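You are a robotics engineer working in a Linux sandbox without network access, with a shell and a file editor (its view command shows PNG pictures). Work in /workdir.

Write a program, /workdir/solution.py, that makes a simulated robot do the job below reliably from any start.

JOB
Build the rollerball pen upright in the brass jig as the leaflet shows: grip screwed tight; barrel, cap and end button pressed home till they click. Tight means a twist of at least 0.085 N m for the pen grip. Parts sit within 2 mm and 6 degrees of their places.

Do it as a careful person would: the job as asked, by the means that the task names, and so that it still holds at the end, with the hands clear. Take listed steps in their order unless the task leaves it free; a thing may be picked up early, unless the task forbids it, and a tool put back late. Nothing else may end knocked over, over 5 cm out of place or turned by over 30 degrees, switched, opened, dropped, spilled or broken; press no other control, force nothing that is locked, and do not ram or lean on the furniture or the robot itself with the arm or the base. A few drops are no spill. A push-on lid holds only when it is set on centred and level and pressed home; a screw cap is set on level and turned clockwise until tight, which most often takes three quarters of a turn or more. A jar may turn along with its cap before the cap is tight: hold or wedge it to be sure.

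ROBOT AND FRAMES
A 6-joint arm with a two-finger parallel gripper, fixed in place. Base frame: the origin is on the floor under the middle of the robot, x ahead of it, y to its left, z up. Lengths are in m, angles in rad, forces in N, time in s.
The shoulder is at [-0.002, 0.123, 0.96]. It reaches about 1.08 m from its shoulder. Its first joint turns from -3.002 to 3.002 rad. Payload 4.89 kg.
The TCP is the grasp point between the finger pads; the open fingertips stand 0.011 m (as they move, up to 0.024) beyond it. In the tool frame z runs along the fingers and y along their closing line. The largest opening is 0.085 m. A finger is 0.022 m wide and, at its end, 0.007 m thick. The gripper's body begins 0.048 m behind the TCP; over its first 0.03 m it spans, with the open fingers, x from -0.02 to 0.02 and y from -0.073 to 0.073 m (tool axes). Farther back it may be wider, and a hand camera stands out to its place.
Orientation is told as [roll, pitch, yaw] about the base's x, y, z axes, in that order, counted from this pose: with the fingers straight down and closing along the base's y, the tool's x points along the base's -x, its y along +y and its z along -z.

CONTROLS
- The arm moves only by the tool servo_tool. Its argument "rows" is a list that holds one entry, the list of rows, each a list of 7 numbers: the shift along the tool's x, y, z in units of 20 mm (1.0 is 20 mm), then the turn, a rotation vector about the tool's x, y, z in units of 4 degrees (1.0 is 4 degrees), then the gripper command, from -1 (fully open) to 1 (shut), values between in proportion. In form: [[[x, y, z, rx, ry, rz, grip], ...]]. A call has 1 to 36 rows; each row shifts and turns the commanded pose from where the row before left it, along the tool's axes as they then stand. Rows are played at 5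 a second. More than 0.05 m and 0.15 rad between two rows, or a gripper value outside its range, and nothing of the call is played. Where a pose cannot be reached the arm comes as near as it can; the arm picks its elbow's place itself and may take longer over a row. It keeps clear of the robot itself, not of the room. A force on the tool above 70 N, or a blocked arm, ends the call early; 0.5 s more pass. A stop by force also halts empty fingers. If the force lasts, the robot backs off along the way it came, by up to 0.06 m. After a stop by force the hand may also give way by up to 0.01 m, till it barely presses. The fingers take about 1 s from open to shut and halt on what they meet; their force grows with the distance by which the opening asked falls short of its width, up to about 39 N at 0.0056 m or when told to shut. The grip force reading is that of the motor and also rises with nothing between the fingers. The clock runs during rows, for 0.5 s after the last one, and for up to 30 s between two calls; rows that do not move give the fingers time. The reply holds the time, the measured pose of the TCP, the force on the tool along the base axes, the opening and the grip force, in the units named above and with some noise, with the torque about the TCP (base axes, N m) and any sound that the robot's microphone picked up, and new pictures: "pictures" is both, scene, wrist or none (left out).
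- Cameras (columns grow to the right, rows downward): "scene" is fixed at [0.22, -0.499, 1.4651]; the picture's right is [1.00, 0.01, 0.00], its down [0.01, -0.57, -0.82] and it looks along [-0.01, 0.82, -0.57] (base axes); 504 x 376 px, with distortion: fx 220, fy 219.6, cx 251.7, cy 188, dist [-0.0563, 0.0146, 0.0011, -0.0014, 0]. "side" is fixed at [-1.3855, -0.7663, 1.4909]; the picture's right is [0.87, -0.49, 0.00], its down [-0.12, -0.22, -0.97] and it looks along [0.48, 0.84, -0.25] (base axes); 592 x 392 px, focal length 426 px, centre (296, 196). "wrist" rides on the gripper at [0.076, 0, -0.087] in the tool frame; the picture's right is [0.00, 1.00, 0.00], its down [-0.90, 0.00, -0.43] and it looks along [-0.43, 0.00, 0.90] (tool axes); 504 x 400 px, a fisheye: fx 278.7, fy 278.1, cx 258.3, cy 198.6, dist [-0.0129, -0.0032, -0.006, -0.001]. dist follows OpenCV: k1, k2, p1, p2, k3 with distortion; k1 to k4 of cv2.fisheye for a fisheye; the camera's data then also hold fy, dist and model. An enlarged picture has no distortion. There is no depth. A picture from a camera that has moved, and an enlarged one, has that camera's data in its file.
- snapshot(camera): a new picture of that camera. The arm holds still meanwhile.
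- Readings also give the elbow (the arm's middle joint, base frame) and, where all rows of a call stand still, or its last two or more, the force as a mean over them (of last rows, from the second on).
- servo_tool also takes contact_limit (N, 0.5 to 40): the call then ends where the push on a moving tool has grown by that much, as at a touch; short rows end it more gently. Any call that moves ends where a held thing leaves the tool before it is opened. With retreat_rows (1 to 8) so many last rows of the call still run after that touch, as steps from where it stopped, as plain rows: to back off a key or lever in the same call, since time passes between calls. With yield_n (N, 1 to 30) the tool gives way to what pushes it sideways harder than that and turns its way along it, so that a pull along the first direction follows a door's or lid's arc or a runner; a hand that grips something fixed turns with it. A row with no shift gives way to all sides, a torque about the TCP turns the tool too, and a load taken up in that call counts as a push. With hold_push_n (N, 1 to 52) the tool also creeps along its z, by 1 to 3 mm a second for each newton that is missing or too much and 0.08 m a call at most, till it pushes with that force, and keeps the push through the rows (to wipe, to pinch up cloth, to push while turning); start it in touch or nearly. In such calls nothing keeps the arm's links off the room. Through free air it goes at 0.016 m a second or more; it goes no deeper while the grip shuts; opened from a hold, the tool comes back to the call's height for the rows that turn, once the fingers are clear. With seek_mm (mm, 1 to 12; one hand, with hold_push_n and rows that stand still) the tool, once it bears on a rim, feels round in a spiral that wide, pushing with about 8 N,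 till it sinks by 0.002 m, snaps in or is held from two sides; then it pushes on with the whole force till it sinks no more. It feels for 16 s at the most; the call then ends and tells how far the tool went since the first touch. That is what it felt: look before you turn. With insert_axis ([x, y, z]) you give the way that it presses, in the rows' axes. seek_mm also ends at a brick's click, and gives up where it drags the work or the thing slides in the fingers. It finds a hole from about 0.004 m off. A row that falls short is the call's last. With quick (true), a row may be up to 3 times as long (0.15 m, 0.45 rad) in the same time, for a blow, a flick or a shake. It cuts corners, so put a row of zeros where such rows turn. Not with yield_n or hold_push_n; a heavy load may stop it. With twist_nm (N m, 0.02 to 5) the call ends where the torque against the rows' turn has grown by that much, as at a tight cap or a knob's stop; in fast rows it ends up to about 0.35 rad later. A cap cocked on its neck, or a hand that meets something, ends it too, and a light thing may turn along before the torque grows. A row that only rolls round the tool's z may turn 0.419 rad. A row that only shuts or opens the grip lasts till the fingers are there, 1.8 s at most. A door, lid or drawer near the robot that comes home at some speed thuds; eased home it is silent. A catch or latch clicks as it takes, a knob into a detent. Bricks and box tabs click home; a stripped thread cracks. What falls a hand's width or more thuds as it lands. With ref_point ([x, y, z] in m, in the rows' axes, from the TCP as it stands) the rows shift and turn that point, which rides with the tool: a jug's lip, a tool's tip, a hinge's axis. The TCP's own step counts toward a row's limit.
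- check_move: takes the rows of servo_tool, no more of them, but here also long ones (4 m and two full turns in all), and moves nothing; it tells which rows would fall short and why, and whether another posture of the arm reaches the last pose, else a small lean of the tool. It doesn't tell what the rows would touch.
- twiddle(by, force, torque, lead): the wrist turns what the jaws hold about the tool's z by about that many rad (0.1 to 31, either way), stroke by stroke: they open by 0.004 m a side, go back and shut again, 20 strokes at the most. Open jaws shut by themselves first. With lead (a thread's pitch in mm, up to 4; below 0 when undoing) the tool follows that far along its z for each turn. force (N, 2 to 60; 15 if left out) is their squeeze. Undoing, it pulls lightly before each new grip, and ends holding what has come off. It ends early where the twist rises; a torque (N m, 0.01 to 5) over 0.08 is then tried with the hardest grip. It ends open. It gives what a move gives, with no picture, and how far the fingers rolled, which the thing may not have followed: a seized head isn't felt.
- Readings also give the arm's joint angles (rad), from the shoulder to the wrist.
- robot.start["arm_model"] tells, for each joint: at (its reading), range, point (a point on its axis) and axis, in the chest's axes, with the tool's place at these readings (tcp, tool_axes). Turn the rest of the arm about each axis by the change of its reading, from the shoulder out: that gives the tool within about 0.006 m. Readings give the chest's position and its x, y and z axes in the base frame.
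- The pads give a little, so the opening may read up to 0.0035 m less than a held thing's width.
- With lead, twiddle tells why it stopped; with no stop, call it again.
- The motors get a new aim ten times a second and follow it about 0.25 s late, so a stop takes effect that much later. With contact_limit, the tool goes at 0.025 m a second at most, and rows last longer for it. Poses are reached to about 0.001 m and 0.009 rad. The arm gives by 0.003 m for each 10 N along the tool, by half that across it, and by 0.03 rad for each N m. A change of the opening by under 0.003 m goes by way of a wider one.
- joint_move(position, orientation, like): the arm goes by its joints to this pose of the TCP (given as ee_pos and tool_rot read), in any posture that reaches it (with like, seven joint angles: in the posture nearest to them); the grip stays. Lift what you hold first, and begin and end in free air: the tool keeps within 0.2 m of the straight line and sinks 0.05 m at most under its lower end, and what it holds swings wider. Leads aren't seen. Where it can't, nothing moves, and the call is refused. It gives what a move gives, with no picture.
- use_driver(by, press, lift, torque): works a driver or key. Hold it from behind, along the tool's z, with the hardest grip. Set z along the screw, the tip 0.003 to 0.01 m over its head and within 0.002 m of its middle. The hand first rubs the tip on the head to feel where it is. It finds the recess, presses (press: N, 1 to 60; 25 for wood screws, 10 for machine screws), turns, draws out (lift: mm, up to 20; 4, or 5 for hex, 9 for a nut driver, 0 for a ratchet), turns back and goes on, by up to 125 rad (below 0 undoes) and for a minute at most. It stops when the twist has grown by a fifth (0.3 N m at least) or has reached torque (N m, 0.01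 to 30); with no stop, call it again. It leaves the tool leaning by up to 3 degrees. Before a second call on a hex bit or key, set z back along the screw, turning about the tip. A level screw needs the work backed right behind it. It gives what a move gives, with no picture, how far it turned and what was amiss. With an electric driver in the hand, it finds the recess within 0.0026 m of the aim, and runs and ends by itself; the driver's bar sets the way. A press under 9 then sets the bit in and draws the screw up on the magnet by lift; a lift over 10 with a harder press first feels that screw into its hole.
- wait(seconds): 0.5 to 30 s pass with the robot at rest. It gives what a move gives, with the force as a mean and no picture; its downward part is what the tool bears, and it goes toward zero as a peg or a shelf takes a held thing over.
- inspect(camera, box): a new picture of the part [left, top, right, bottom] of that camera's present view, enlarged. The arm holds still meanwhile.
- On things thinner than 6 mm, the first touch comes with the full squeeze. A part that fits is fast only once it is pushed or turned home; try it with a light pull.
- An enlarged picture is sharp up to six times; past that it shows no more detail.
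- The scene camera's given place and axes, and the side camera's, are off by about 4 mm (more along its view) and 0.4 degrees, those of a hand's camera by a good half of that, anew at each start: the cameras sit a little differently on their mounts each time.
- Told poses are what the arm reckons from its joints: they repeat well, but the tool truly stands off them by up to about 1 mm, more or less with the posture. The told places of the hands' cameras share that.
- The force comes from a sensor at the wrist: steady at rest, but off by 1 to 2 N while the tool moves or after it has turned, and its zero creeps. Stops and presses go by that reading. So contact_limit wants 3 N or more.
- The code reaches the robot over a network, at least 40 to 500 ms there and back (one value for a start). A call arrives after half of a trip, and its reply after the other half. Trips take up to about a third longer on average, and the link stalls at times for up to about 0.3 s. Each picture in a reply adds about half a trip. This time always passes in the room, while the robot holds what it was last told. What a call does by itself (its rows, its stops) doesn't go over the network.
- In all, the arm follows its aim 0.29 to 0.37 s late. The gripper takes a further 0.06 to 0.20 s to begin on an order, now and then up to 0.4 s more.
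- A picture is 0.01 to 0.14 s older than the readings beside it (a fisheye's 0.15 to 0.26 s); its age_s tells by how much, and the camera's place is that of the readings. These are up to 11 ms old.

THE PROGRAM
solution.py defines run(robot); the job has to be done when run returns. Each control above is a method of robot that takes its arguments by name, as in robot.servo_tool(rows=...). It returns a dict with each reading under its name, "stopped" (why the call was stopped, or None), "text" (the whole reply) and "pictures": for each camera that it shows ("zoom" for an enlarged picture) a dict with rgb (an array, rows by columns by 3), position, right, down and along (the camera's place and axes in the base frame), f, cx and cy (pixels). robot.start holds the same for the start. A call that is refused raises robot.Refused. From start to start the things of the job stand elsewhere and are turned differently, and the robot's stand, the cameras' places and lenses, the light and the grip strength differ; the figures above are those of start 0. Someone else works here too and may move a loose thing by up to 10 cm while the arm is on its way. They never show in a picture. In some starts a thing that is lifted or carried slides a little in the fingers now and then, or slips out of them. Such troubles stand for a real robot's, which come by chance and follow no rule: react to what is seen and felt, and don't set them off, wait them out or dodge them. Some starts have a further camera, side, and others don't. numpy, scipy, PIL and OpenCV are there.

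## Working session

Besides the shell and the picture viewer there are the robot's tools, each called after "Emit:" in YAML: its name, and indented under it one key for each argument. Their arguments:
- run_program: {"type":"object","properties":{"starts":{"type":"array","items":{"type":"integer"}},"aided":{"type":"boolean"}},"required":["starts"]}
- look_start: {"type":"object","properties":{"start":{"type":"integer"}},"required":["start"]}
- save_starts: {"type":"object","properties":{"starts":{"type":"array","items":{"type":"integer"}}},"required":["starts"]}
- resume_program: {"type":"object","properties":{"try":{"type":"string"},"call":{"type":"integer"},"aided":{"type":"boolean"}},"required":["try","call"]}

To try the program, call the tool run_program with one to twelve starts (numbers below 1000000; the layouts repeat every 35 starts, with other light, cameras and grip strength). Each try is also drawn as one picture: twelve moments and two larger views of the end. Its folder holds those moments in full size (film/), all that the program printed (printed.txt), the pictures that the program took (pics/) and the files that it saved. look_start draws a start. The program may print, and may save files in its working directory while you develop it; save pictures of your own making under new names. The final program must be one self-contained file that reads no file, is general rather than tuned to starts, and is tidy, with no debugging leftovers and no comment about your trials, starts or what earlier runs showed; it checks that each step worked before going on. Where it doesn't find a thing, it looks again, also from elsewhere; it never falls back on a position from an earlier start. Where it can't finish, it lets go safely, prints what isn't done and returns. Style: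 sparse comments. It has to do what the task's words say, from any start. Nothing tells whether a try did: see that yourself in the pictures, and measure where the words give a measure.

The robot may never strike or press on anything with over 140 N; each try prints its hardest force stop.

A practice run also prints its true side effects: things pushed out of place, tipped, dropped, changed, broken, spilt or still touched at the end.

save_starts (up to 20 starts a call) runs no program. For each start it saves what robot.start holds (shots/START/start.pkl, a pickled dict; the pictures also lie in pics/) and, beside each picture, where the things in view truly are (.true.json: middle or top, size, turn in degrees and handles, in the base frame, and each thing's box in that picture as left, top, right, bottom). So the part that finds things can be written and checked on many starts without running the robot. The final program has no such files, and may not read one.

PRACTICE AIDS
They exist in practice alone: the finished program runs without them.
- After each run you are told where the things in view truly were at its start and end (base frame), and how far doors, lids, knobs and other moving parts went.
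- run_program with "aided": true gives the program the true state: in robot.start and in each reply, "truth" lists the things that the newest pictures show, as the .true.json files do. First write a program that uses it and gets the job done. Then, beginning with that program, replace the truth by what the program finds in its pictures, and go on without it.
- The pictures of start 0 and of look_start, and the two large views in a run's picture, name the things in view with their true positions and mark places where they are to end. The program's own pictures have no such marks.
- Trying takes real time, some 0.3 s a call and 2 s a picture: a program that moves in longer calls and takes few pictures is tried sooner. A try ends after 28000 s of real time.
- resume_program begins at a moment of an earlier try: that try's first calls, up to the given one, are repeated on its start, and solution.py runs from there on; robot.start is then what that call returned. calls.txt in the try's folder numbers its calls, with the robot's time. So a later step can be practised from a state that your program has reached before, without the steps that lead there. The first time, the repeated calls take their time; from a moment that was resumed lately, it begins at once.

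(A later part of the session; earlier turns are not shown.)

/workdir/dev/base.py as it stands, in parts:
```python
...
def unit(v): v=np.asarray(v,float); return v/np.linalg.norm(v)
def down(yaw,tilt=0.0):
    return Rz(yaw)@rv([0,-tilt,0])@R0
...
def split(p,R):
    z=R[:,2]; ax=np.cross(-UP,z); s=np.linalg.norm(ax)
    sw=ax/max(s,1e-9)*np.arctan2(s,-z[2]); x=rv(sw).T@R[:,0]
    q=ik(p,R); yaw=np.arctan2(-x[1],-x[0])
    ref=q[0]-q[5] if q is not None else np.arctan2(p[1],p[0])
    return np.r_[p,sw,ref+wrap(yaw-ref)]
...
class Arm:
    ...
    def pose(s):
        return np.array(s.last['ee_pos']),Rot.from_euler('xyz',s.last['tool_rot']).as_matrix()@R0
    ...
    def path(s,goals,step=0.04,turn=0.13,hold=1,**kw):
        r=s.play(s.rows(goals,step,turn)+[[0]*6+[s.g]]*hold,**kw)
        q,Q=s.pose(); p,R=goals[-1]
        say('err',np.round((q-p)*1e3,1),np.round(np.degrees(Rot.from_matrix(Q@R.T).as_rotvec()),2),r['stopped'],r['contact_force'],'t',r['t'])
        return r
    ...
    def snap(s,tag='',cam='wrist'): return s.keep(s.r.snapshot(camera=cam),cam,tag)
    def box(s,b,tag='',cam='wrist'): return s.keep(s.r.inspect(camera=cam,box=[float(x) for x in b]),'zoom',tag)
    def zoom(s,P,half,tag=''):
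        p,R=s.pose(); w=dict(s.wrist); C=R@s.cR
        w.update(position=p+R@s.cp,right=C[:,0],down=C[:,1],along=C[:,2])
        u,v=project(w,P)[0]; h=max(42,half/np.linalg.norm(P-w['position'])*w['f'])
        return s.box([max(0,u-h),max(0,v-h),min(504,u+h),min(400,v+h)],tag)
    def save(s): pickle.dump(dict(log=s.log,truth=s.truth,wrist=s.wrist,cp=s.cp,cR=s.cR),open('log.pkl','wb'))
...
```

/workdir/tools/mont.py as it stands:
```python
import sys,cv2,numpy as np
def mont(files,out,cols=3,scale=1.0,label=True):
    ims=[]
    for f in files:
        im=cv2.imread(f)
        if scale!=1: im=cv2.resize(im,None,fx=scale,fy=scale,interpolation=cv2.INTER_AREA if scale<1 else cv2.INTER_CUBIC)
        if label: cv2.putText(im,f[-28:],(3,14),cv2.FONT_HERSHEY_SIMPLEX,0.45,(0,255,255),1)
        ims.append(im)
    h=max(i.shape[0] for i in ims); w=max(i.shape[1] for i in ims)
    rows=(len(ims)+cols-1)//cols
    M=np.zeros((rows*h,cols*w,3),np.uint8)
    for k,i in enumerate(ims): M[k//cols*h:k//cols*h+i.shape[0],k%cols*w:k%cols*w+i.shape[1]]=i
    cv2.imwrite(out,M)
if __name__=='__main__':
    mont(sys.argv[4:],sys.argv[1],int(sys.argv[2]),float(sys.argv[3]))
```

View /workdir/tmp/m.png

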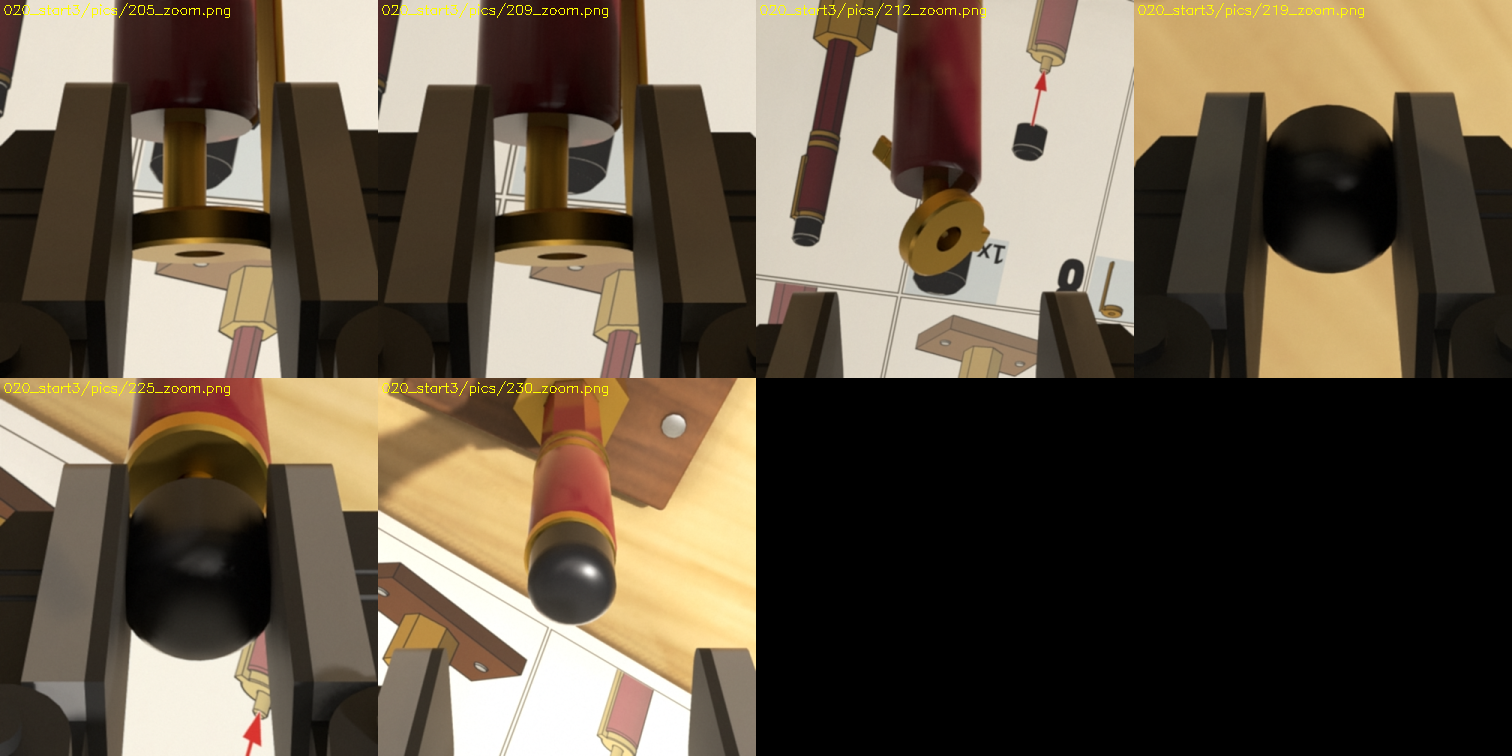

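```bash
cd /workdir
cat > tools/truth.py <<'EOF'
import pickle,json,glob,numpy as np
def truth(s):
    th={}
    for f in glob.glob(f'/workdir/shots/{s%35}/pics/*.true.json'):
        for t in json.load(open(f))['things']: th[t['name']]=t
    return th
EOF
python3 - <<'EOF'
import sys; sys.path.insert(0,'tools')
from truth import *
def pol(p): return '%4.0f/%.2f'%(np.degrees(np.arctan2(p[1],p[0]-.06)),np.hypot(p[0]-.06,p[1]))
for s in range(35):
    d=pickle.load(open(f'shots/{s}/start.pkl','rb')); th=truth(s)
    print('%2d'%s,'ee',pol(d['ee_pos']),'%.2f'%d['ee_pos'][2],*[n.split()[-1][:4]+(pol(th[n]['centre']) if n in th else '   ?     ') for n in('leaflet','pen barrel','peg board','pen cap','pen grip','pocket clip','end button')],th['leaflet']['yaw'] if 'leaflet' in th else '')
EOF
python3 tools/mont.py tmp/m.png 6 0.5 $(for s in 0 1 2 4 5 7 8 9 10 12 14 16 18 20 22 24 28 30; do ls shots/$s/pics/000_scene.png; done)
```

```text
 0 ee   42/0.50 1.23 leaf   ?      barr  88/0.95 boar   ?      cap  85/0.70 grip  77/0.85 clip  71/0.64 butt  65/0.65 
 1 ee   57/0.44 1.25 leaf   ?      barr  30/0.93 boar   ?      cap  25/0.44 grip  16/0.67 clip  13/0.44 butt   ?      
 2 ee   36/0.47 1.22 leaf   ?      barr  32/0.98 boar  16/0.59 cap  25/0.60 grip  20/0.70 clip  20/0.66 butt   ?      
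 3 ee   -8/0.50 1.21 leaf  15/0.77 barr  33/0.86 boar   ?      cap  25/0.61 grip  32/0.38 clip  34/0.48 butt   6/0.43 -143.0
 4 ee   37/0.41 1.15 leaf   9/0.73 barr  32/0.90 boar  20/0.46 cap  22/0.68 grip  33/0.58 clip  19/0.54 butt  36/0.62 -136.0
 5 ee  -20/0.50 1.21 leaf   0/0.69 barr  24/0.78 boar   9/0.48 cap  28/0.51 grip  12/0.67 clip  14/0.46 butt  19/0.52 -135.0
 6 ee   59/0.47 1.20 leaf   ?      barr  23/0.95 boar   ?      cap  23/0.67 grip   9/0.55 clip   6/0.56 butt  26/0.44 
 7 ee  -30/0.40 1.24 leaf   ?      barr   6/0.58 boar   ?      cap -17/0.61 grip  -5/0.77 clip   ?      butt -12/0.67 
 8 ee   56/0.47 1.21 leaf   ?      barr  25/0.85 boar  18/0.53 cap  13/0.82 grip  16/0.58 clip   9/0.52 butt  28/0.73 
 9 ee   43/0.51 1.22 leaf   ?      barr  24/0.83 boar  22/0.41 cap  17/0.62 grip  33/0.72 clip  21/0.42 butt  33/0.54 
10 ee   16/0.42 1.26 leaf   ?      barr  39/0.86 boar  21/0.52 cap  23/0.59 grip   ?      clip  19/0.55 butt  35/0.59 
11 ee    9/0.50 1.19 leaf  16/0.81 barr  33/0.87 boar  29/0.44 cap  32/0.42 grip  27/0.37 clip  25/0.45 butt   4/0.55 -130.0
12 ee   52/0.44 1.18 leaf   ?      barr  34/0.85 boar  22/0.52 cap  26/0.51 grip  41/0.70 clip   ?      butt  17/0.41 
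13 ee   50/0.43 1.25 leaf   ?      barr  27/0.77 boar   ?      cap  22/0.55 grip   1/0.43 clip  -4/0.48 butt   8/0.62 
14 ee   38/0.34 1.23 leaf   ?      barr  42/0.87 boar  25/0.52 cap  34/0.64 grip  30/0.60 clip  20/0.51 butt  37/0.40 
15 ee    7/0.39 1.18 leaf  11/0.74 barr  30/0.96 boar  23/0.52 cap  30/0.67 grip  38/0.51 clip  20/0.51 butt  34/0.49 -136.0
16 ee  -17/0.42 1.26 leaf   ?      barr  29/0.92 boar   ?      cap   8/0.64 grip  28/0.67 clip  22/0.45 butt   ?      
17 ee   69/0.45 1.25 leaf   ?      barr  36/0.88 boar  35/0.46 cap  36/0.60 grip  39/0.66 clip  28/0.41 butt  41/0.70 
18 ee    7/0.41 1.18 leaf   ?      barr  34/0.82 boar  24/0.54 cap  27/0.71 grip  17/0.75 clip  26/0.54 butt  15/0.79 
19 ee   30/0.42 1.21 leaf   ?      barr  24/0.91 boar   6/0.55 cap  26/0.70 grip  16/0.63 clip   7/0.55 butt  10/0.68 
20 ee   49/0.41 1.21 leaf   ?      barr  28/0.88 boar  16/0.48 cap  24/0.59 grip   ?      clip   ?      butt  28/0.51 
21 ee   53/0.40 1.19 leaf   ?      barr  25/0.82 boar   ?      cap  12/0.45 grip   3/0.62 clip   0/0.48 butt  -2/0.42 
22 ee    2/0.50 1.22 leaf  12/0.85 barr  40/0.92 boar  24/0.63 cap  25/0.89 grip  30/0.71 clip  18/0.69 butt  32/0.80 -129.0
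23 ee   17/0.42 1.25 leaf   ?      barr  30/0.88 boar  36/0.56 cap  22/0.63 grip  32/0.47 clip  36/0.53 butt  29/0.51 
24 ee   12/0.45 1.19 leaf   ?      barr  32/0.90 boar  23/0.58 cap  32/0.54 grip  19/0.60 clip  26/0.58 butt  28/0.59 
25 ee   39/0.38 1.22 leaf   ?      barr  34/0.89 boar  15/0.49 cap  31/0.51 grip  17/0.66 clip  13/0.57 butt   ?      
26 ee   45/0.53 1.17 leaf   ?      barr  32/0.84 boar  20/0.47 cap   4/0.43 grip  19/0.65 clip  21/0.49 butt  32/0.39 
27 ee    0/0.45 1.25 leaf  16/0.74 barr  41/0.85 boar  31/0.47 cap  30/0.77 grip  20/0.43 clip  24/0.42 butt  37/0.45 -136.0
28 ee  -48/0.43 1.21 leaf -35/0.78 barr -12/0.94 boar -16/0.57 cap -11/0.73 grip -17/0.73 clip -18/0.55 butt -12/0.56 -179.0
29 ee   39/0.41 1.20 leaf   ?      barr  30/0.79 boar  19/0.48 cap  18/0.75 grip  20/0.42 clip   9/0.45 butt  17/0.48 
30 ee  -17/0.50 1.16 leaf   ?      barr  29/0.88 boar  18/0.54 cap  18/0.45 grip  19/0.65 clip  22/0.53 butt  17/0.55 
31 ee   47/0.39 1.26 leaf   ?      barr  25/0.93 boar  24/0.54 cap  17/0.64 grip  28/0.45 clip  22/0.57 butt   6/0.61 
32 ee  -11/0.50 1.17 leaf   5/0.75 barr  38/0.84 boar  16/0.49 cap  29/0.64 grip  23/0.75 clip  15/0.56 butt  33/0.65 -136.0
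33 ee  -22/0.50 1.20 leaf   ?      barr  30/0.92 boar   ?      cap  32/0.68 grip   6/0.58 clip  14/0.46 butt   8/0.67 
34 ee    5/0.41 1.23 leaf  -3/0.75 barr  30/0.79 boar   3/0.50 cap  15/0.76 grip  17/0.58 clip   0/0.42 butt  10/0.71 -126.0
```

View /workdir/tmp/m.png

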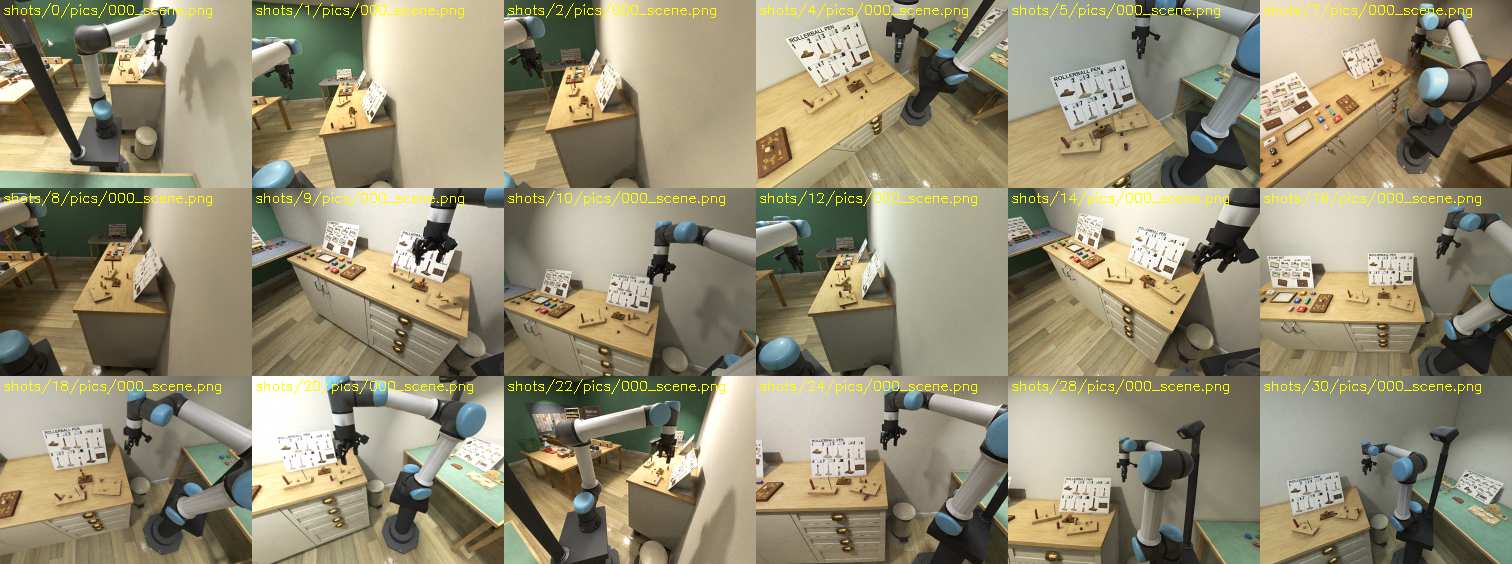

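```bash
cd /workdir; df -h . | tail -1; du -sh runs; python3 - <<'EOF'
import pickle,numpy as np
print({tuple(np.round(pickle.load(open(f'shots/{s}/start.pkl','rb'))['chest position'],3)) for s in range(35)})
d=pickle.load(open('shots/0/start.pkl','rb')); print(d.keys()); print({k:v for k,v in d['pictures']['wrist'].items() if k!='rgb'})
EOF
cat > dev/e14.py <<'EOF'
def run(robot):
    A=Arm(robot); p,R=A.pose(); B=np.array([.06,0,0]); az=np.arctan2(p[1],p[0]-.06)
    P=B+[.44*np.cos(az),.44*np.sin(az),1.45]
    A.path([(np.r_[p[:2],1.33],R),(P,down(az,.35))],hold=2); A.snap('pan')
    T=A.truth; c=np.mean([T[n]['centre'] for n in T if n in('peg board','pen parts block')],0); c[2]=.92
    A.zoom(c,0.12,'jig'); 
    az=np.arctan2(c[1],c[0]-.06); r=np.hypot(c[0]-.06,c[1])
    u=np.array([np.cos(az),np.sin(az),0]); v=np.cross(UP,u)
    P=B+u*max(.42,r-.2)+[0,0,1.33]; A.path([(P,down(az,.25))],hold=2); A.snap('over')
    for k in(-.17,.17): A.zoom(c+u*k,0.17,'over')
    P=c+v*.17-u*.08; P[2]=1.28; A.path([(P,down(az-1.3,.2))],hold=2); A.snap('side')
    for k in(-.17,.17): A.zoom(c+u*k,0.17,'side')
    A.save()
EOF
cat dev/base.py dev/e14.py > solution.py
```

```text
/dev/vda        252G  1.7G   80G   3% /
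231M	runs
{(np.float64(0.0), np.float64(-0.0), np.float64(0.96))}
dict_keys(['stopped', 'text', 't', 'ee_pos', 'tool_rot', 'contact_force', 'torque', 'grip_width', 'grip_force', 'joint angles', 'elbow', 'chest position', 'chest axes', 'pictures', 'arm_model'])
{'position': array([0.3507, 0.3346, 1.3148]), 'right': array([-1.2e-03,  1.0e+00,  3.0e-04]), 'down': array([9.022e-01, 9.000e-04, 4.312e-01]), 'along': array([ 4.312e-01,  7.000e-04, -9.022e-01]), 'f': 278.7, 'cx': 258.3, 'cy': 198.6, 'fy': 278.1, 'dist': array([-0.0129, -0.0032, -0.006 , -0.001 ]), 'model': 'fisheye', 'age_s': 0.187}
```

Emit:
run_program:
  starts: [35,36,37,38]
  aided: true

```text
start 35: the program crashed; ended at 4 s after 2 calls; force stops 0; side effects: none; picture: runs/021_start35/film.png
truly, at the start (base frame, m): ink refill middle [0.136, 0.838, 0.967], turned -68.0 degrees; trim ring middle [0.114, 0.893, 0.94], turned -68.0 degrees; pocket clip middle [0.272, 0.606, 0.926], turned 84.0 degrees; pen barrel middle [0.092, 0.949, 0.955], turned -68.0 degrees; pen grip middle [0.256, 0.827, 0.927], turned -74.0 degrees; pen cap middle [0.126, 0.695, 0.928], turned 4.0 degrees; end button middle [0.335, 0.588, 0.907], turned 104.0 degrees
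truly, at the end (base frame, m): ink refill middle [0.136, 0.838, 0.967], turned -68.0 degrees; trim ring middle [0.114, 0.893, 0.94], turned -68.0 degrees; pocket clip middle [0.272, 0.606, 0.926], turned 84.0 degrees; pen barrel middle [0.092, 0.949, 0.955], turned -68.0 degrees; pen grip middle [0.256, 0.827, 0.927], turned -74.0 degrees; pen cap middle [0.126, 0.695, 0.928], turned 4.0 degrees; end button middle [0.335, 0.588, 0.907], turned 104.0 degrees
  return _methods._mean(a, axis=axis, dtype=dtype,
  ret = ret.dtype.type(ret / rcount)
Traceback (most recent call last):
  File "solution.py", line 139, in run
    T=A.truth; c=np.mean([T[n]['centre'] for n in T if n in('peg board','pen parts block')],0); c[2]=.92
                                                                                                ~^^^
TypeError: 'numpy.float64' object does not support item assignment

start 36: the program ran to its end; ended at 11 s after 11 calls; force stops 0; side effects: none; picture: runs/021_start36/film.png
truly, at the start (base frame, m): ink refill middle [0.748, 0.448, 0.967], turned -171.0 degrees; trim ring middle [0.808, 0.457, 0.94], turned -171.0 degrees; pocket clip middle [0.486, 0.101, 0.911], turned -133.0 degrees; pen barrel middle [0.867, 0.466, 0.955], turned -171.0 degrees; pen grip middle [0.7, 0.188, 0.915], turned 5.0 degrees; pen cap middle [0.454, 0.187, 0.928], turned 141.0 degrees; peg board middle [0.571, 0.142, 0.934], turned -132.0 degrees; leaflet middle [0.871, 0.074, 1.033], turned -129.0 degrees
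truly, at the end (base frame, m): ink refill middle [0.748, 0.448, 0.967], turned -171.0 degrees; trim ring middle [0.808, 0.457, 0.94], turned -171.0 degrees; pocket clip middle [0.486, 0.101, 0.911], turned -133.0 degrees; pen barrel middle [0.867, 0.466, 0.955], turned -171.0 degrees; pen grip middle [0.7, 0.188, 0.915], turned 5.0 degrees; pen cap middle [0.454, 0.187, 0.928], turned 141.0 degrees; end button middle [0.742, 0.202, 0.907], turned -143.0 degrees; peg board middle [0.571, 0.142, 0.934], turned -132.0 degrees

start 37: the program ran to its end; ended at 11 s after 11 calls; force stops 0; side effects: none; picture: runs/021_start37/film.png
truly, at the start (base frame, m): ink refill middle [0.798, 0.45, 0.967], turned -144.0 degrees; pocket clip middle [0.683, 0.231, 0.914], turned 63.0 degrees; pen barrel middle [0.894, 0.521, 0.955], turned -144.0 degrees; pen grip middle [0.722, 0.24, 0.915], turned 36.0 degrees; pen cap middle [0.602, 0.258, 0.928], turned 1.0 degrees; peg board middle [0.624, 0.159, 0.934], turned -140.0 degrees
truly, at the end (base frame, m): ink refill middle [0.798, 0.45, 0.967], turned -144.0 degrees; trim ring middle [0.846, 0.486, 0.94], turned -144.0 degrees; pocket clip middle [0.683, 0.231, 0.914], turned 63.0 degrees; pen barrel middle [0.894, 0.521, 0.955], turned -144.0 degrees; pen grip middle [0.722, 0.24, 0.915], turned 36.0 degrees; pen cap middle [0.602, 0.258, 0.928], turned 1.0 degrees; end button middle [0.716, 0.16, 0.925], turned -49.0 degrees; peg board middle [0.624, 0.159, 0.934], turned -140.0 degrees

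start 38: the program ran to its end; ended at 13 s after 11 calls; force stops 0; side effects: none; picture: runs/021_start38/film.png
truly, at the start (base frame, m): ink refill middle [0.671, 0.425, 0.967], turned -160.0 degrees; pocket clip middle [0.456, 0.271, 0.925], turned 64.0 degrees; pen barrel middle [0.784, 0.466, 0.955], turned -160.0 degrees; pen grip middle [0.38, 0.201, 0.933], turned 109.0 degrees; pen cap middle [0.618, 0.254, 0.94], turned -39.0 degrees; end button middle [0.486, 0.046, 0.907], turned 137.0 degrees; peg board middle [0.425, 0.275, 0.934], turned -138.0 degrees; leaflet middle [0.8, 0.196, 1.033], turned -143.0 degrees; pen parts block middle [0.728, 0.445, 0.922], turned -160.0 degrees
truly, at the end (base frame, m): ink refill middle [0.671, 0.425, 0.967], turned -160.0 degrees; trim ring middle [0.728, 0.445, 0.94], turned -160.0 degrees; pocket clip middle [0.456, 0.271, 0.925], turned 64.0 degrees; pen barrel middle [0.784, 0.466, 0.955], turned -160.0 degrees; pen grip middle [0.38, 0.201, 0.933], turned 109.0 degrees; pen cap middle [0.618, 0.254, 0.94], turned -39.0 degrees; end button middle [0.486, 0.046, 0.907], turned 137.0 degrees; peg board middle [0.425, 0.275, 0.934], turned -138.0 degrees
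```

```bash
cd /workdir; sed -i "s/c=np.mean(\[T\[n\]\['centre'\] for n in T if n in('peg board','pen parts block')\],0)/c=(np.array(T.get('trim ring',T['pen barrel'])['centre'])+T.get('peg board',T.get('pocket clip'))['centre'])\/2/" dev/e14.py; cat dev/base.py dev/e14.py > solution.py; python3 tools/mont.py tmp/m.png 4 0.75 $(ls runs/021_start3[67]/pics/*.png | grep -v 000_)
```

```text
(no output)
```

View /workdir/tmp/m.png

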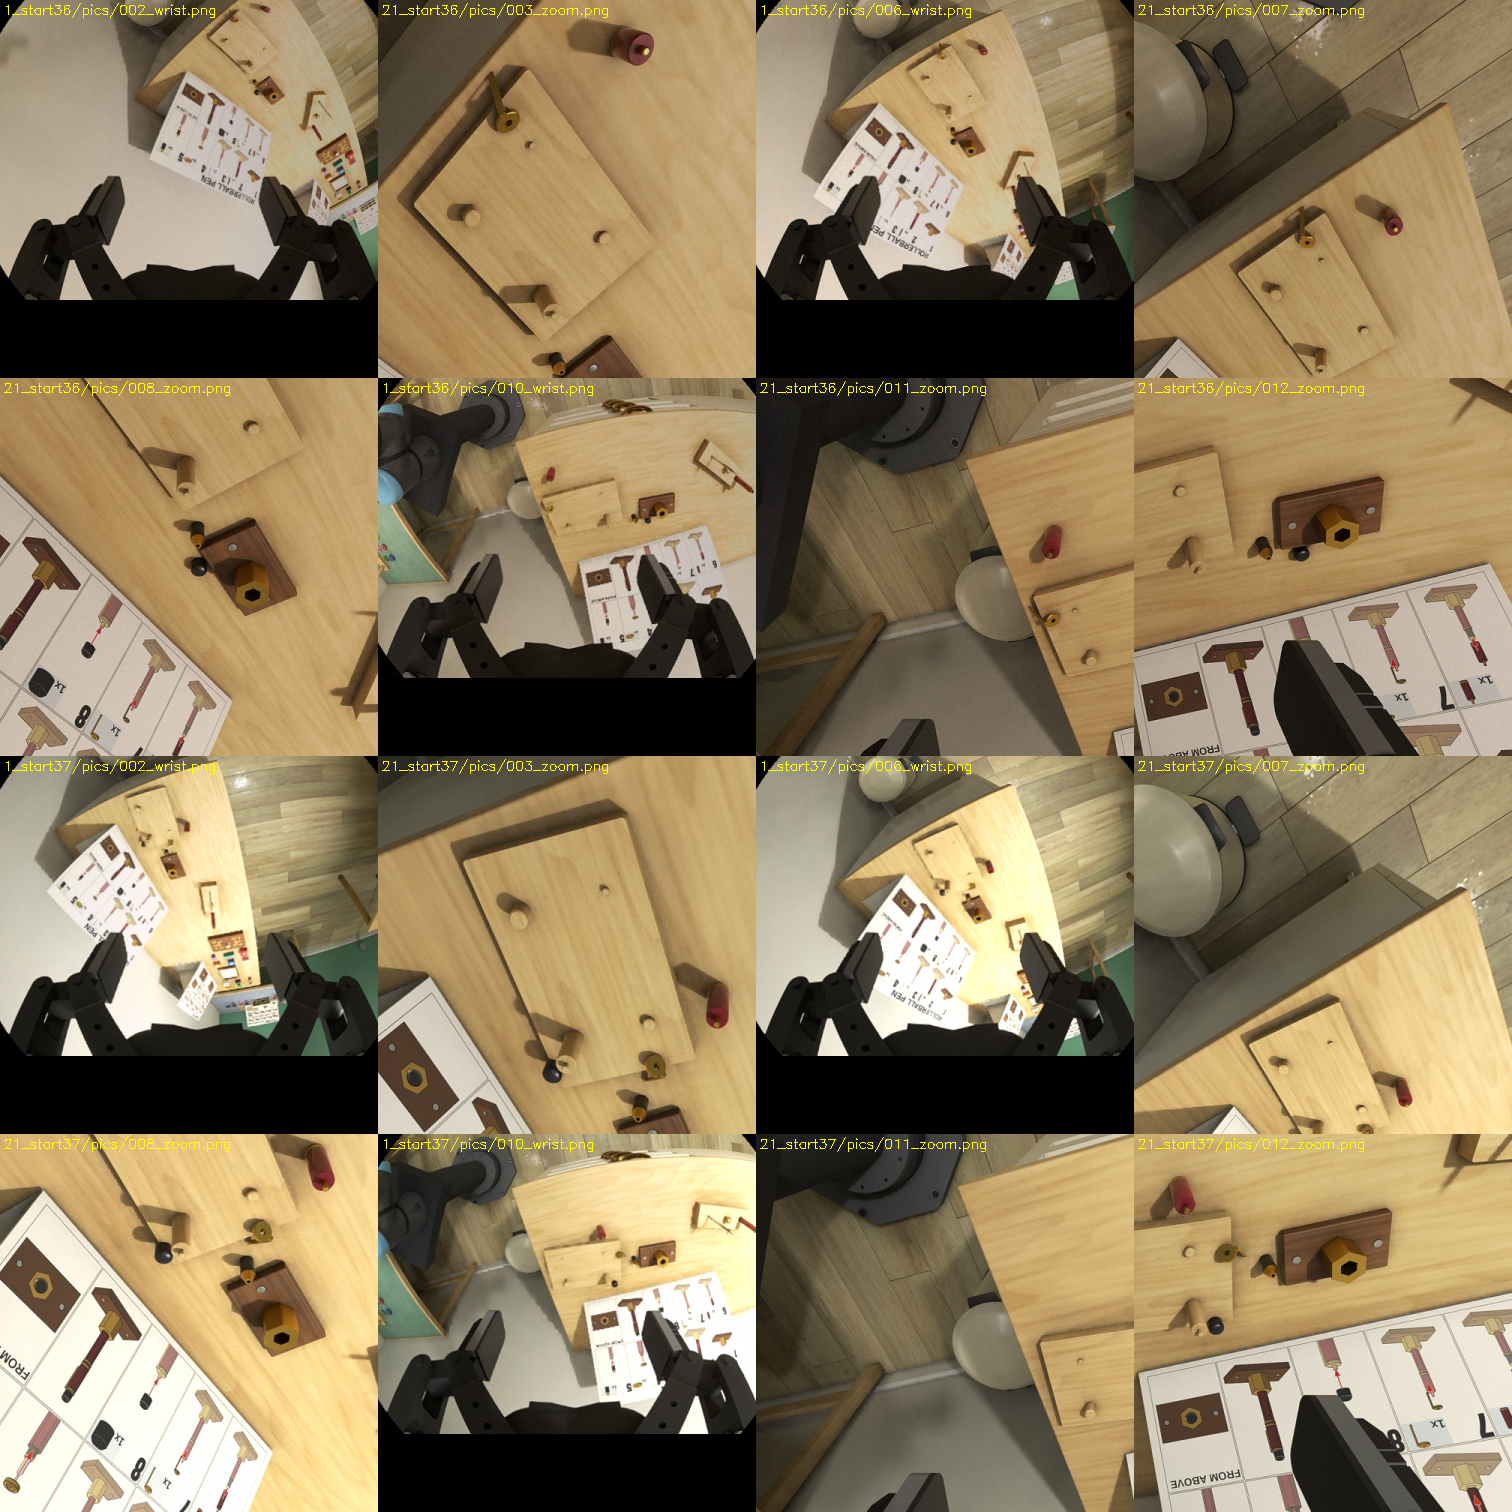

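```bash
cd /workdir; rm -rf runs/021_*
cat > dev/e14.py <<'EOF'
def run(robot):
    A=Arm(robot); p,R=A.pose(); B=np.array([.06,0,0]); az=np.arctan2(p[1],p[0]-.06)
    P=B+[.44*np.cos(az),.44*np.sin(az),1.45]
    A.path([(np.r_[p[:2],1.33],R),(P,down(az,.35))],hold=2); A.box([30,0,265,235],'pan'); A.box([240,0,475,235],'pan')
    T=A.truth; a=np.array(T.get('trim ring',T.get('pen barrel'))['centre']); b=np.array(T.get('peg board',T.get('pocket clip'))['centre']); c=(a+b)/2; c[2]=.92; d=unit((a-b)*[1,1,0])
    A.zoom(c,0.12,'jig'); 
    az=np.arctan2(c[1],c[0]-.06); r=np.hypot(c[0]-.06,c[1])
    u=np.array([np.cos(az),np.sin(az),0]); v=np.cross(UP,u)
    P=B+u*max(.42,r-.25)+[0,0,1.33]; A.path([(P,down(az,.2))],hold=2)
    for k in(-.2,0,.2): A.zoom(c+d*k,0.15,'over')
    P=c+v*.24-u*.1; P[2]=1.28; A.path([(P,down(az-1.3,.3))],hold=2)
    for k in(-.2,0,.2): A.zoom(c+d*k,0.15,'side')
    A.save()
EOF
cat dev/base.py dev/e14.py > solution.py
```

```text
(no output)
```

Emit:
run_program:
  starts: [35,36,37,39,42,47,55,57,59,61,63,65]
  aided: true

```text
start 35: the program ran to its end; ended at 14 s after 12 calls; force stops 0; side effects: none; picture: runs/022_start35/film.png
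truly, at the start (base frame, m): ink refill middle [0.136, 0.838, 0.967], turned -68.0 degrees; trim ring middle [0.114, 0.893, 0.94], turned -68.0 degrees; pocket clip middle [0.272, 0.606, 0.926], turned 84.0 degrees; pen barrel middle [0.092, 0.949, 0.955], turned -68.0 degrees; pen grip middle [0.256, 0.827, 0.927], turned -74.0 degrees; pen cap middle [0.126, 0.695, 0.928], turned 4.0 degrees; end button middle [0.335, 0.588, 0.907], turned 104.0 degrees
truly, at the end (base frame, m): ink refill middle [0.136, 0.838, 0.967], turned -68.0 degrees; trim ring middle [0.114, 0.893, 0.94], turned -68.0 degrees; pocket clip middle [0.272, 0.606, 0.926], turned 84.0 degrees; pen barrel middle [0.092, 0.949, 0.955], turned -68.0 degrees; pen grip middle [0.256, 0.827, 0.927], turned -74.0 degrees; pen cap middle [0.126, 0.695, 0.928], turned 4.0 degrees; end button middle [0.335, 0.588, 0.907], turned 104.0 degrees

start 36: the program ran to its end; ended at 11 s after 12 calls; force stops 0; side effects: none; picture: runs/022_start36/film.png
truly, at the start (base frame, m): ink refill middle [0.748, 0.448, 0.967], turned -171.0 degrees; trim ring middle [0.808, 0.457, 0.94], turned -171.0 degrees; pocket clip middle [0.486, 0.101, 0.911], turned -133.0 degrees; pen barrel middle [0.867, 0.466, 0.955], turned -171.0 degrees; pen grip middle [0.7, 0.188, 0.915], turned 5.0 degrees; pen cap middle [0.454, 0.187, 0.928], turned 141.0 degrees; peg board middle [0.571, 0.142, 0.934], turned -132.0 degrees; leaflet middle [0.871, 0.074, 1.033], turned -129.0 degrees
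truly, at the end (base frame, m): ink refill middle [0.748, 0.448, 0.967], turned -171.0 degrees; trim ring middle [0.808, 0.457, 0.94], turned -171.0 degrees; pocket clip middle [0.486, 0.101, 0.911], turned -133.0 degrees; pen barrel middle [0.867, 0.466, 0.955], turned -171.0 degrees; pen grip middle [0.7, 0.188, 0.915], turned 5.0 degrees; pen cap middle [0.454, 0.187, 0.928], turned 141.0 degrees

start 37: the program ran to its end; ended at 11 s after 12 calls; force stops 0; side effects: none; picture: runs/022_start37/film.png
truly, at the start (base frame, m): ink refill middle [0.798, 0.45, 0.967], turned -144.0 degrees; pocket clip middle [0.683, 0.231, 0.914], turned 63.0 degrees; pen barrel middle [0.894, 0.521, 0.955], turned -144.0 degrees; pen grip middle [0.722, 0.24, 0.915], turned 36.0 degrees; pen cap middle [0.602, 0.258, 0.928], turned 1.0 degrees; peg board middle [0.624, 0.159, 0.934], turned -140.0 degrees
truly, at the end (base frame, m): ink refill middle [0.798, 0.45, 0.967], turned -144.0 degrees; trim ring middle [0.846, 0.486, 0.94], turned -144.0 degrees; pocket clip middle [0.683, 0.231, 0.914], turned 63.0 degrees; pen barrel middle [0.894, 0.521, 0.955], turned -144.0 degrees; pen grip middle [0.722, 0.24, 0.915], turned 36.0 degrees; pen cap middle [0.602, 0.258, 0.928], turned 1.0 degrees; end button middle [0.716, 0.16, 0.925], turned -49.0 degrees

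start 39: the program ran to its end; ended at 10 s after 12 calls; force stops 0; side effects: none; picture: runs/022_start39/film.png
truly, at the start (base frame, m): ink refill middle [0.745, 0.382, 0.967], turned -130.0 degrees; pocket clip middle [0.573, 0.173, 0.926], turned -151.0 degrees; pen barrel middle [0.823, 0.473, 0.955], turned -130.0 degrees; pen grip middle [0.549, 0.318, 0.915], turned -12.0 degrees; pen cap middle [0.693, 0.253, 0.928], turned 41.0 degrees; end button middle [0.566, 0.364, 0.907], turned 169.0 degrees; peg board middle [0.492, 0.153, 0.934], turned -138.0 degrees; leaflet middle [0.776, 0.116, 1.033], turned -136.0 degrees
truly, at the end (base frame, m): ink refill middle [0.745, 0.382, 0.967], turned -130.0 degrees; trim ring middle [0.784, 0.427, 0.94], turned -130.0 degrees; pocket clip middle [0.573, 0.173, 0.926], turned -151.0 degrees; pen barrel middle [0.823, 0.473, 0.955], turned -130.0 degrees; pen grip middle [0.549, 0.318, 0.915], turned -12.0 degrees; pen cap middle [0.693, 0.253, 0.928], turned 41.0 degrees; end button middle [0.566, 0.364, 0.907], turned 169.0 degrees

start 42: the program ran to its end; ended at 12 s after 12 calls; force stops 0; side effects: none; picture: runs/022_start42/film.png
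truly, at the start (base frame, m): ink refill middle [0.586, -0.048, 0.967], turned -113.0 degrees; trim ring middle [0.61, 0.008, 0.94], turned -113.0 degrees; pocket clip middle [0.643, -0.379, 0.925], turned 24.0 degrees; pen barrel middle [0.633, 0.063, 0.955], turned -113.0 degrees; pen grip middle [0.822, -0.072, 0.915], turned -13.0 degrees; pen cap middle [0.638, -0.179, 0.928], turned -56.0 degrees; end button middle [0.711, -0.144, 0.919], turned -155.0 degrees; peg board middle [0.69, -0.334, 0.934], turned -88.0 degrees; pen parts block middle [0.61, 0.008, 0.922], turned -113.0 degrees
truly, at the end (base frame, m): ink refill middle [0.586, -0.048, 0.967], turned -113.0 degrees; trim ring middle [0.61, 0.008, 0.94], turned -113.0 degrees; pen barrel middle [0.633, 0.063, 0.955], turned -113.0 degrees; pen grip middle [0.822, -0.072, 0.915], turned -13.0 degrees; pen cap middle [0.638, -0.179, 0.928], turned -56.0 degrees; end button middle [0.711, -0.144, 0.919], turned -155.0 degrees; pen parts block middle [0.61, 0.008, 0.922], turned -113.0 degrees; stamp case lid middle [0.645, 0.345, 0.922], turned 0.0 degrees

start 47: the program ran to its end; ended at 10 s after 12 calls; force stops 0; side effects: none; picture: runs/022_start47/film.png
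truly, at the start (base frame, m): ink refill middle [0.658, 0.422, 0.967], turned -157.0 degrees; pocket clip middle [0.553, 0.184, 0.925], turned -60.0 degrees; pen barrel middle [0.768, 0.469, 0.955], turned -157.0 degrees; pen grip middle [0.588, 0.453, 0.915], turned 166.0 degrees; pen cap middle [0.516, 0.226, 0.946], turned 12.0 degrees; end button middle [0.456, 0.122, 0.907], turned -145.0 degrees; peg board middle [0.546, 0.194, 0.934], turned -123.0 degrees; pen parts block middle [0.713, 0.446, 0.922], turned -157.0 degrees
truly, at the end (base frame, m): ink refill middle [0.658, 0.422, 0.967], turned -157.0 degrees; trim ring middle [0.713, 0.446, 0.94], turned -157.0 degrees; pocket clip middle [0.553, 0.184, 0.925], turned -60.0 degrees; pen barrel middle [0.768, 0.469, 0.955], turned -157.0 degrees; pen grip middle [0.588, 0.453, 0.915], turned 166.0 degrees; pen cap middle [0.516, 0.226, 0.946], turned 12.0 degrees; end button middle [0.456, 0.122, 0.907], turned -145.0 degrees

start 55: the program ran to its end; ended at 15 s after 12 calls; force stops 0; side effects: none; picture: runs/022_start55/film.png
truly, at the start (base frame, m): ink refill middle [0.76, 0.323, 0.967], turned -133.0 degrees; trim ring middle [0.8, 0.367, 0.94], turned -133.0 degrees; pocket clip middle [0.527, 0.119, 0.925], turned -135.0 degrees; pen barrel middle [0.841, 0.411, 0.955], turned -133.0 degrees; pen cap middle [0.599, 0.237, 0.928], turned 135.0 degrees; end button middle [0.51, 0.239, 0.908], turned -137.0 degrees; peg board middle [0.518, 0.13, 0.934], turned -130.0 degrees
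truly, at the end (base frame, m): ink refill middle [0.76, 0.323, 0.967], turned -133.0 degrees; trim ring middle [0.8, 0.367, 0.94], turned -133.0 degrees; pocket clip middle [0.527, 0.119, 0.925], turned -135.0 degrees; pen barrel middle [0.841, 0.411, 0.955], turned -133.0 degrees; pen grip middle [0.702, 0.056, 0.915], turned 162.0 degrees; pen cap middle [0.599, 0.237, 0.928], turned 135.0 degrees; end button middle [0.51, 0.239, 0.908], turned -137.0 degrees

start 57: the program ran to its end; ended at 11 s after 12 calls; force stops 0; side effects: none; picture: runs/022_start57/film.png
truly, at the start (base frame, m): ink refill middle [0.677, 0.507, 0.967], turned -139.0 degrees; pocket clip middle [0.72, 0.214, 0.907], turned -21.0 degrees; pen barrel middle [0.767, 0.586, 0.955], turned -139.0 degrees; pen grip middle [0.673, 0.353, 0.915], turned 141.0 degrees; pen cap middle [0.872, 0.375, 0.928], turned 148.0 degrees; end button middle [0.737, 0.419, 0.907], turned 36.0 degrees
truly, at the end (base frame, m): ink refill middle [0.677, 0.507, 0.967], turned -139.0 degrees; trim ring middle [0.722, 0.547, 0.94], turned -139.0 degrees; pen barrel middle [0.767, 0.586, 0.955], turned -139.0 degrees; pen grip middle [0.673, 0.353, 0.915], turned 141.0 degrees; pen cap middle [0.872, 0.375, 0.928], turned 148.0 degrees; end button middle [0.737, 0.419, 0.907], turned 36.0 degrees; pen parts block middle [0.722, 0.547, 0.922], turned -139.0 degrees

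start 59: the program ran to its end; ended at 10 s after 12 calls; force stops 0; side effects: none; picture: runs/022_start59/film.png
truly, at the start (base frame, m): ink refill middle [0.73, 0.401, 0.967], turned -138.0 degrees; pocket clip middle [0.585, 0.253, 0.925], turned 15.0 degrees; pen barrel middle [0.819, 0.482, 0.955], turned -138.0 degrees; pen grip middle [0.628, 0.193, 0.933], turned -77.0 degrees; pen cap middle [0.522, 0.288, 0.909], turned -156.0 degrees; end button middle [0.579, 0.279, 0.925], turned -103.0 degrees; peg board middle [0.596, 0.225, 0.934], turned -154.0 degrees
truly, at the end (base frame, m): ink refill middle [0.73, 0.401, 0.967], turned -138.0 degrees; trim ring middle [0.775, 0.441, 0.94], turned -138.0 degrees; pocket clip middle [0.585, 0.253, 0.925], turned 15.0 degrees; pen barrel middle [0.819, 0.482, 0.955], turned -138.0 degrees; pen grip middle [0.628, 0.193, 0.933], turned -77.0 degrees; pen cap middle [0.522, 0.288, 0.909], turned -156.0 degrees; end button middle [0.579, 0.279, 0.925], turned -103.0 degrees

start 61: the program ran to its end; ended at 14 s after 12 calls; force stops 0; side effects: none; picture: runs/022_start61/film.png
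truly, at the start (base frame, m): ink refill middle [0.659, 0.425, 0.967], turned -170.0 degrees; trim ring middle [0.718, 0.435, 0.94], turned -170.0 degrees; pocket clip middle [0.517, 0.177, 0.925], turned 72.0 degrees; pen barrel middle [0.777, 0.445, 0.955], turned -170.0 degrees; pen grip middle [0.678, 0.217, 0.915], turned -107.0 degrees; pen cap middle [0.485, 0.028, 0.909], turned 22.0 degrees; end button middle [0.392, 0.207, 0.907], turned 52.0 degrees
truly, at the end (base frame, m): ink refill middle [0.659, 0.425, 0.967], turned -170.0 degrees; trim ring middle [0.718, 0.435, 0.94], turned -170.0 degrees; pocket clip middle [0.517, 0.177, 0.925], turned 72.0 degrees; pen barrel middle [0.777, 0.445, 0.955], turned -170.0 degrees; pen grip middle [0.678, 0.217, 0.915], turned -107.0 degrees; pen cap middle [0.485, 0.028, 0.909], turned 22.0 degrees; end button middle [0.392, 0.207, 0.907], turned 52.0 degrees

start 63: the program ran to its end; ended at 11 s after 12 calls; force stops 0; side effects: none; picture: runs/022_start63/film.png
truly, at the start (base frame, m): ink refill middle [0.876, -0.267, 0.967], turned -146.0 degrees; pocket clip middle [0.581, -0.174, 0.925], turned 56.0 degrees; pen barrel middle [0.976, -0.201, 0.955], turned -146.0 degrees; pen grip middle [0.754, -0.215, 0.927], turned -110.0 degrees; pen cap middle [0.773, -0.138, 0.928], turned -94.0 degrees; end button middle [0.605, -0.118, 0.925], turned -56.0 degrees
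truly, at the end (base frame, m): ink refill middle [0.876, -0.267, 0.967], turned -146.0 degrees; trim ring middle [0.926, -0.234, 0.94], turned -146.0 degrees; pocket clip middle [0.581, -0.174, 0.925], turned 56.0 degrees; pen barrel middle [0.976, -0.201, 0.955], turned -146.0 degrees; pen grip middle [0.754, -0.215, 0.927], turned -110.0 degrees; pen cap middle [0.773, -0.138, 0.928], turned -94.0 degrees; end button middle [0.605, -0.118, 0.925], turned -56.0 degrees; peg board middle [0.608, -0.153, 0.934], turned -162.0 degrees

start 65: the program ran to its end; ended at 14 s after 12 calls; force stops 0; side effects: none; picture: runs/022_start65/film.png
truly, at the start (base frame, m): ink refill middle [0.711, 0.397, 0.967], turned -169.0 degrees; pocket clip middle [0.553, 0.202, 0.925], turned 20.0 degrees; pen barrel middle [0.829, 0.42, 0.955], turned -169.0 degrees; pen grip middle [0.672, 0.208, 0.907], turned 110.0 degrees; pen cap middle [0.488, 0.141, 0.946], turned 25.0 degrees; end button middle [0.586, 0.164, 0.925], turned 103.0 degrees; peg board middle [0.573, 0.163, 0.934], turned -165.0 degrees
truly, at the end (base frame, m): ink refill middle [0.711, 0.397, 0.967], turned -169.0 degrees; trim ring middle [0.77, 0.408, 0.94], turned -169.0 degrees; pocket clip middle [0.553, 0.202, 0.925], turned 20.0 degrees; pen barrel middle [0.829, 0.42, 0.955], turned -169.0 degrees; pen grip middle [0.672, 0.208, 0.907], turned 110.0 degrees; pen cap middle [0.488, 0.141, 0.946], turned 25.0 degrees; end button middle [0.586, 0.164, 0.925], turned 103.0 degrees
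```

```bash
cd /workdir; python3 tools/mont.py tmp/m.png 6 0.55 $(for s in 35 42 55 57 63 65; do ls runs/022_start$s/pics/*zoom.png | sed -n '1,3p;5p;7,8p'; done)
```

```text
(no output)
```

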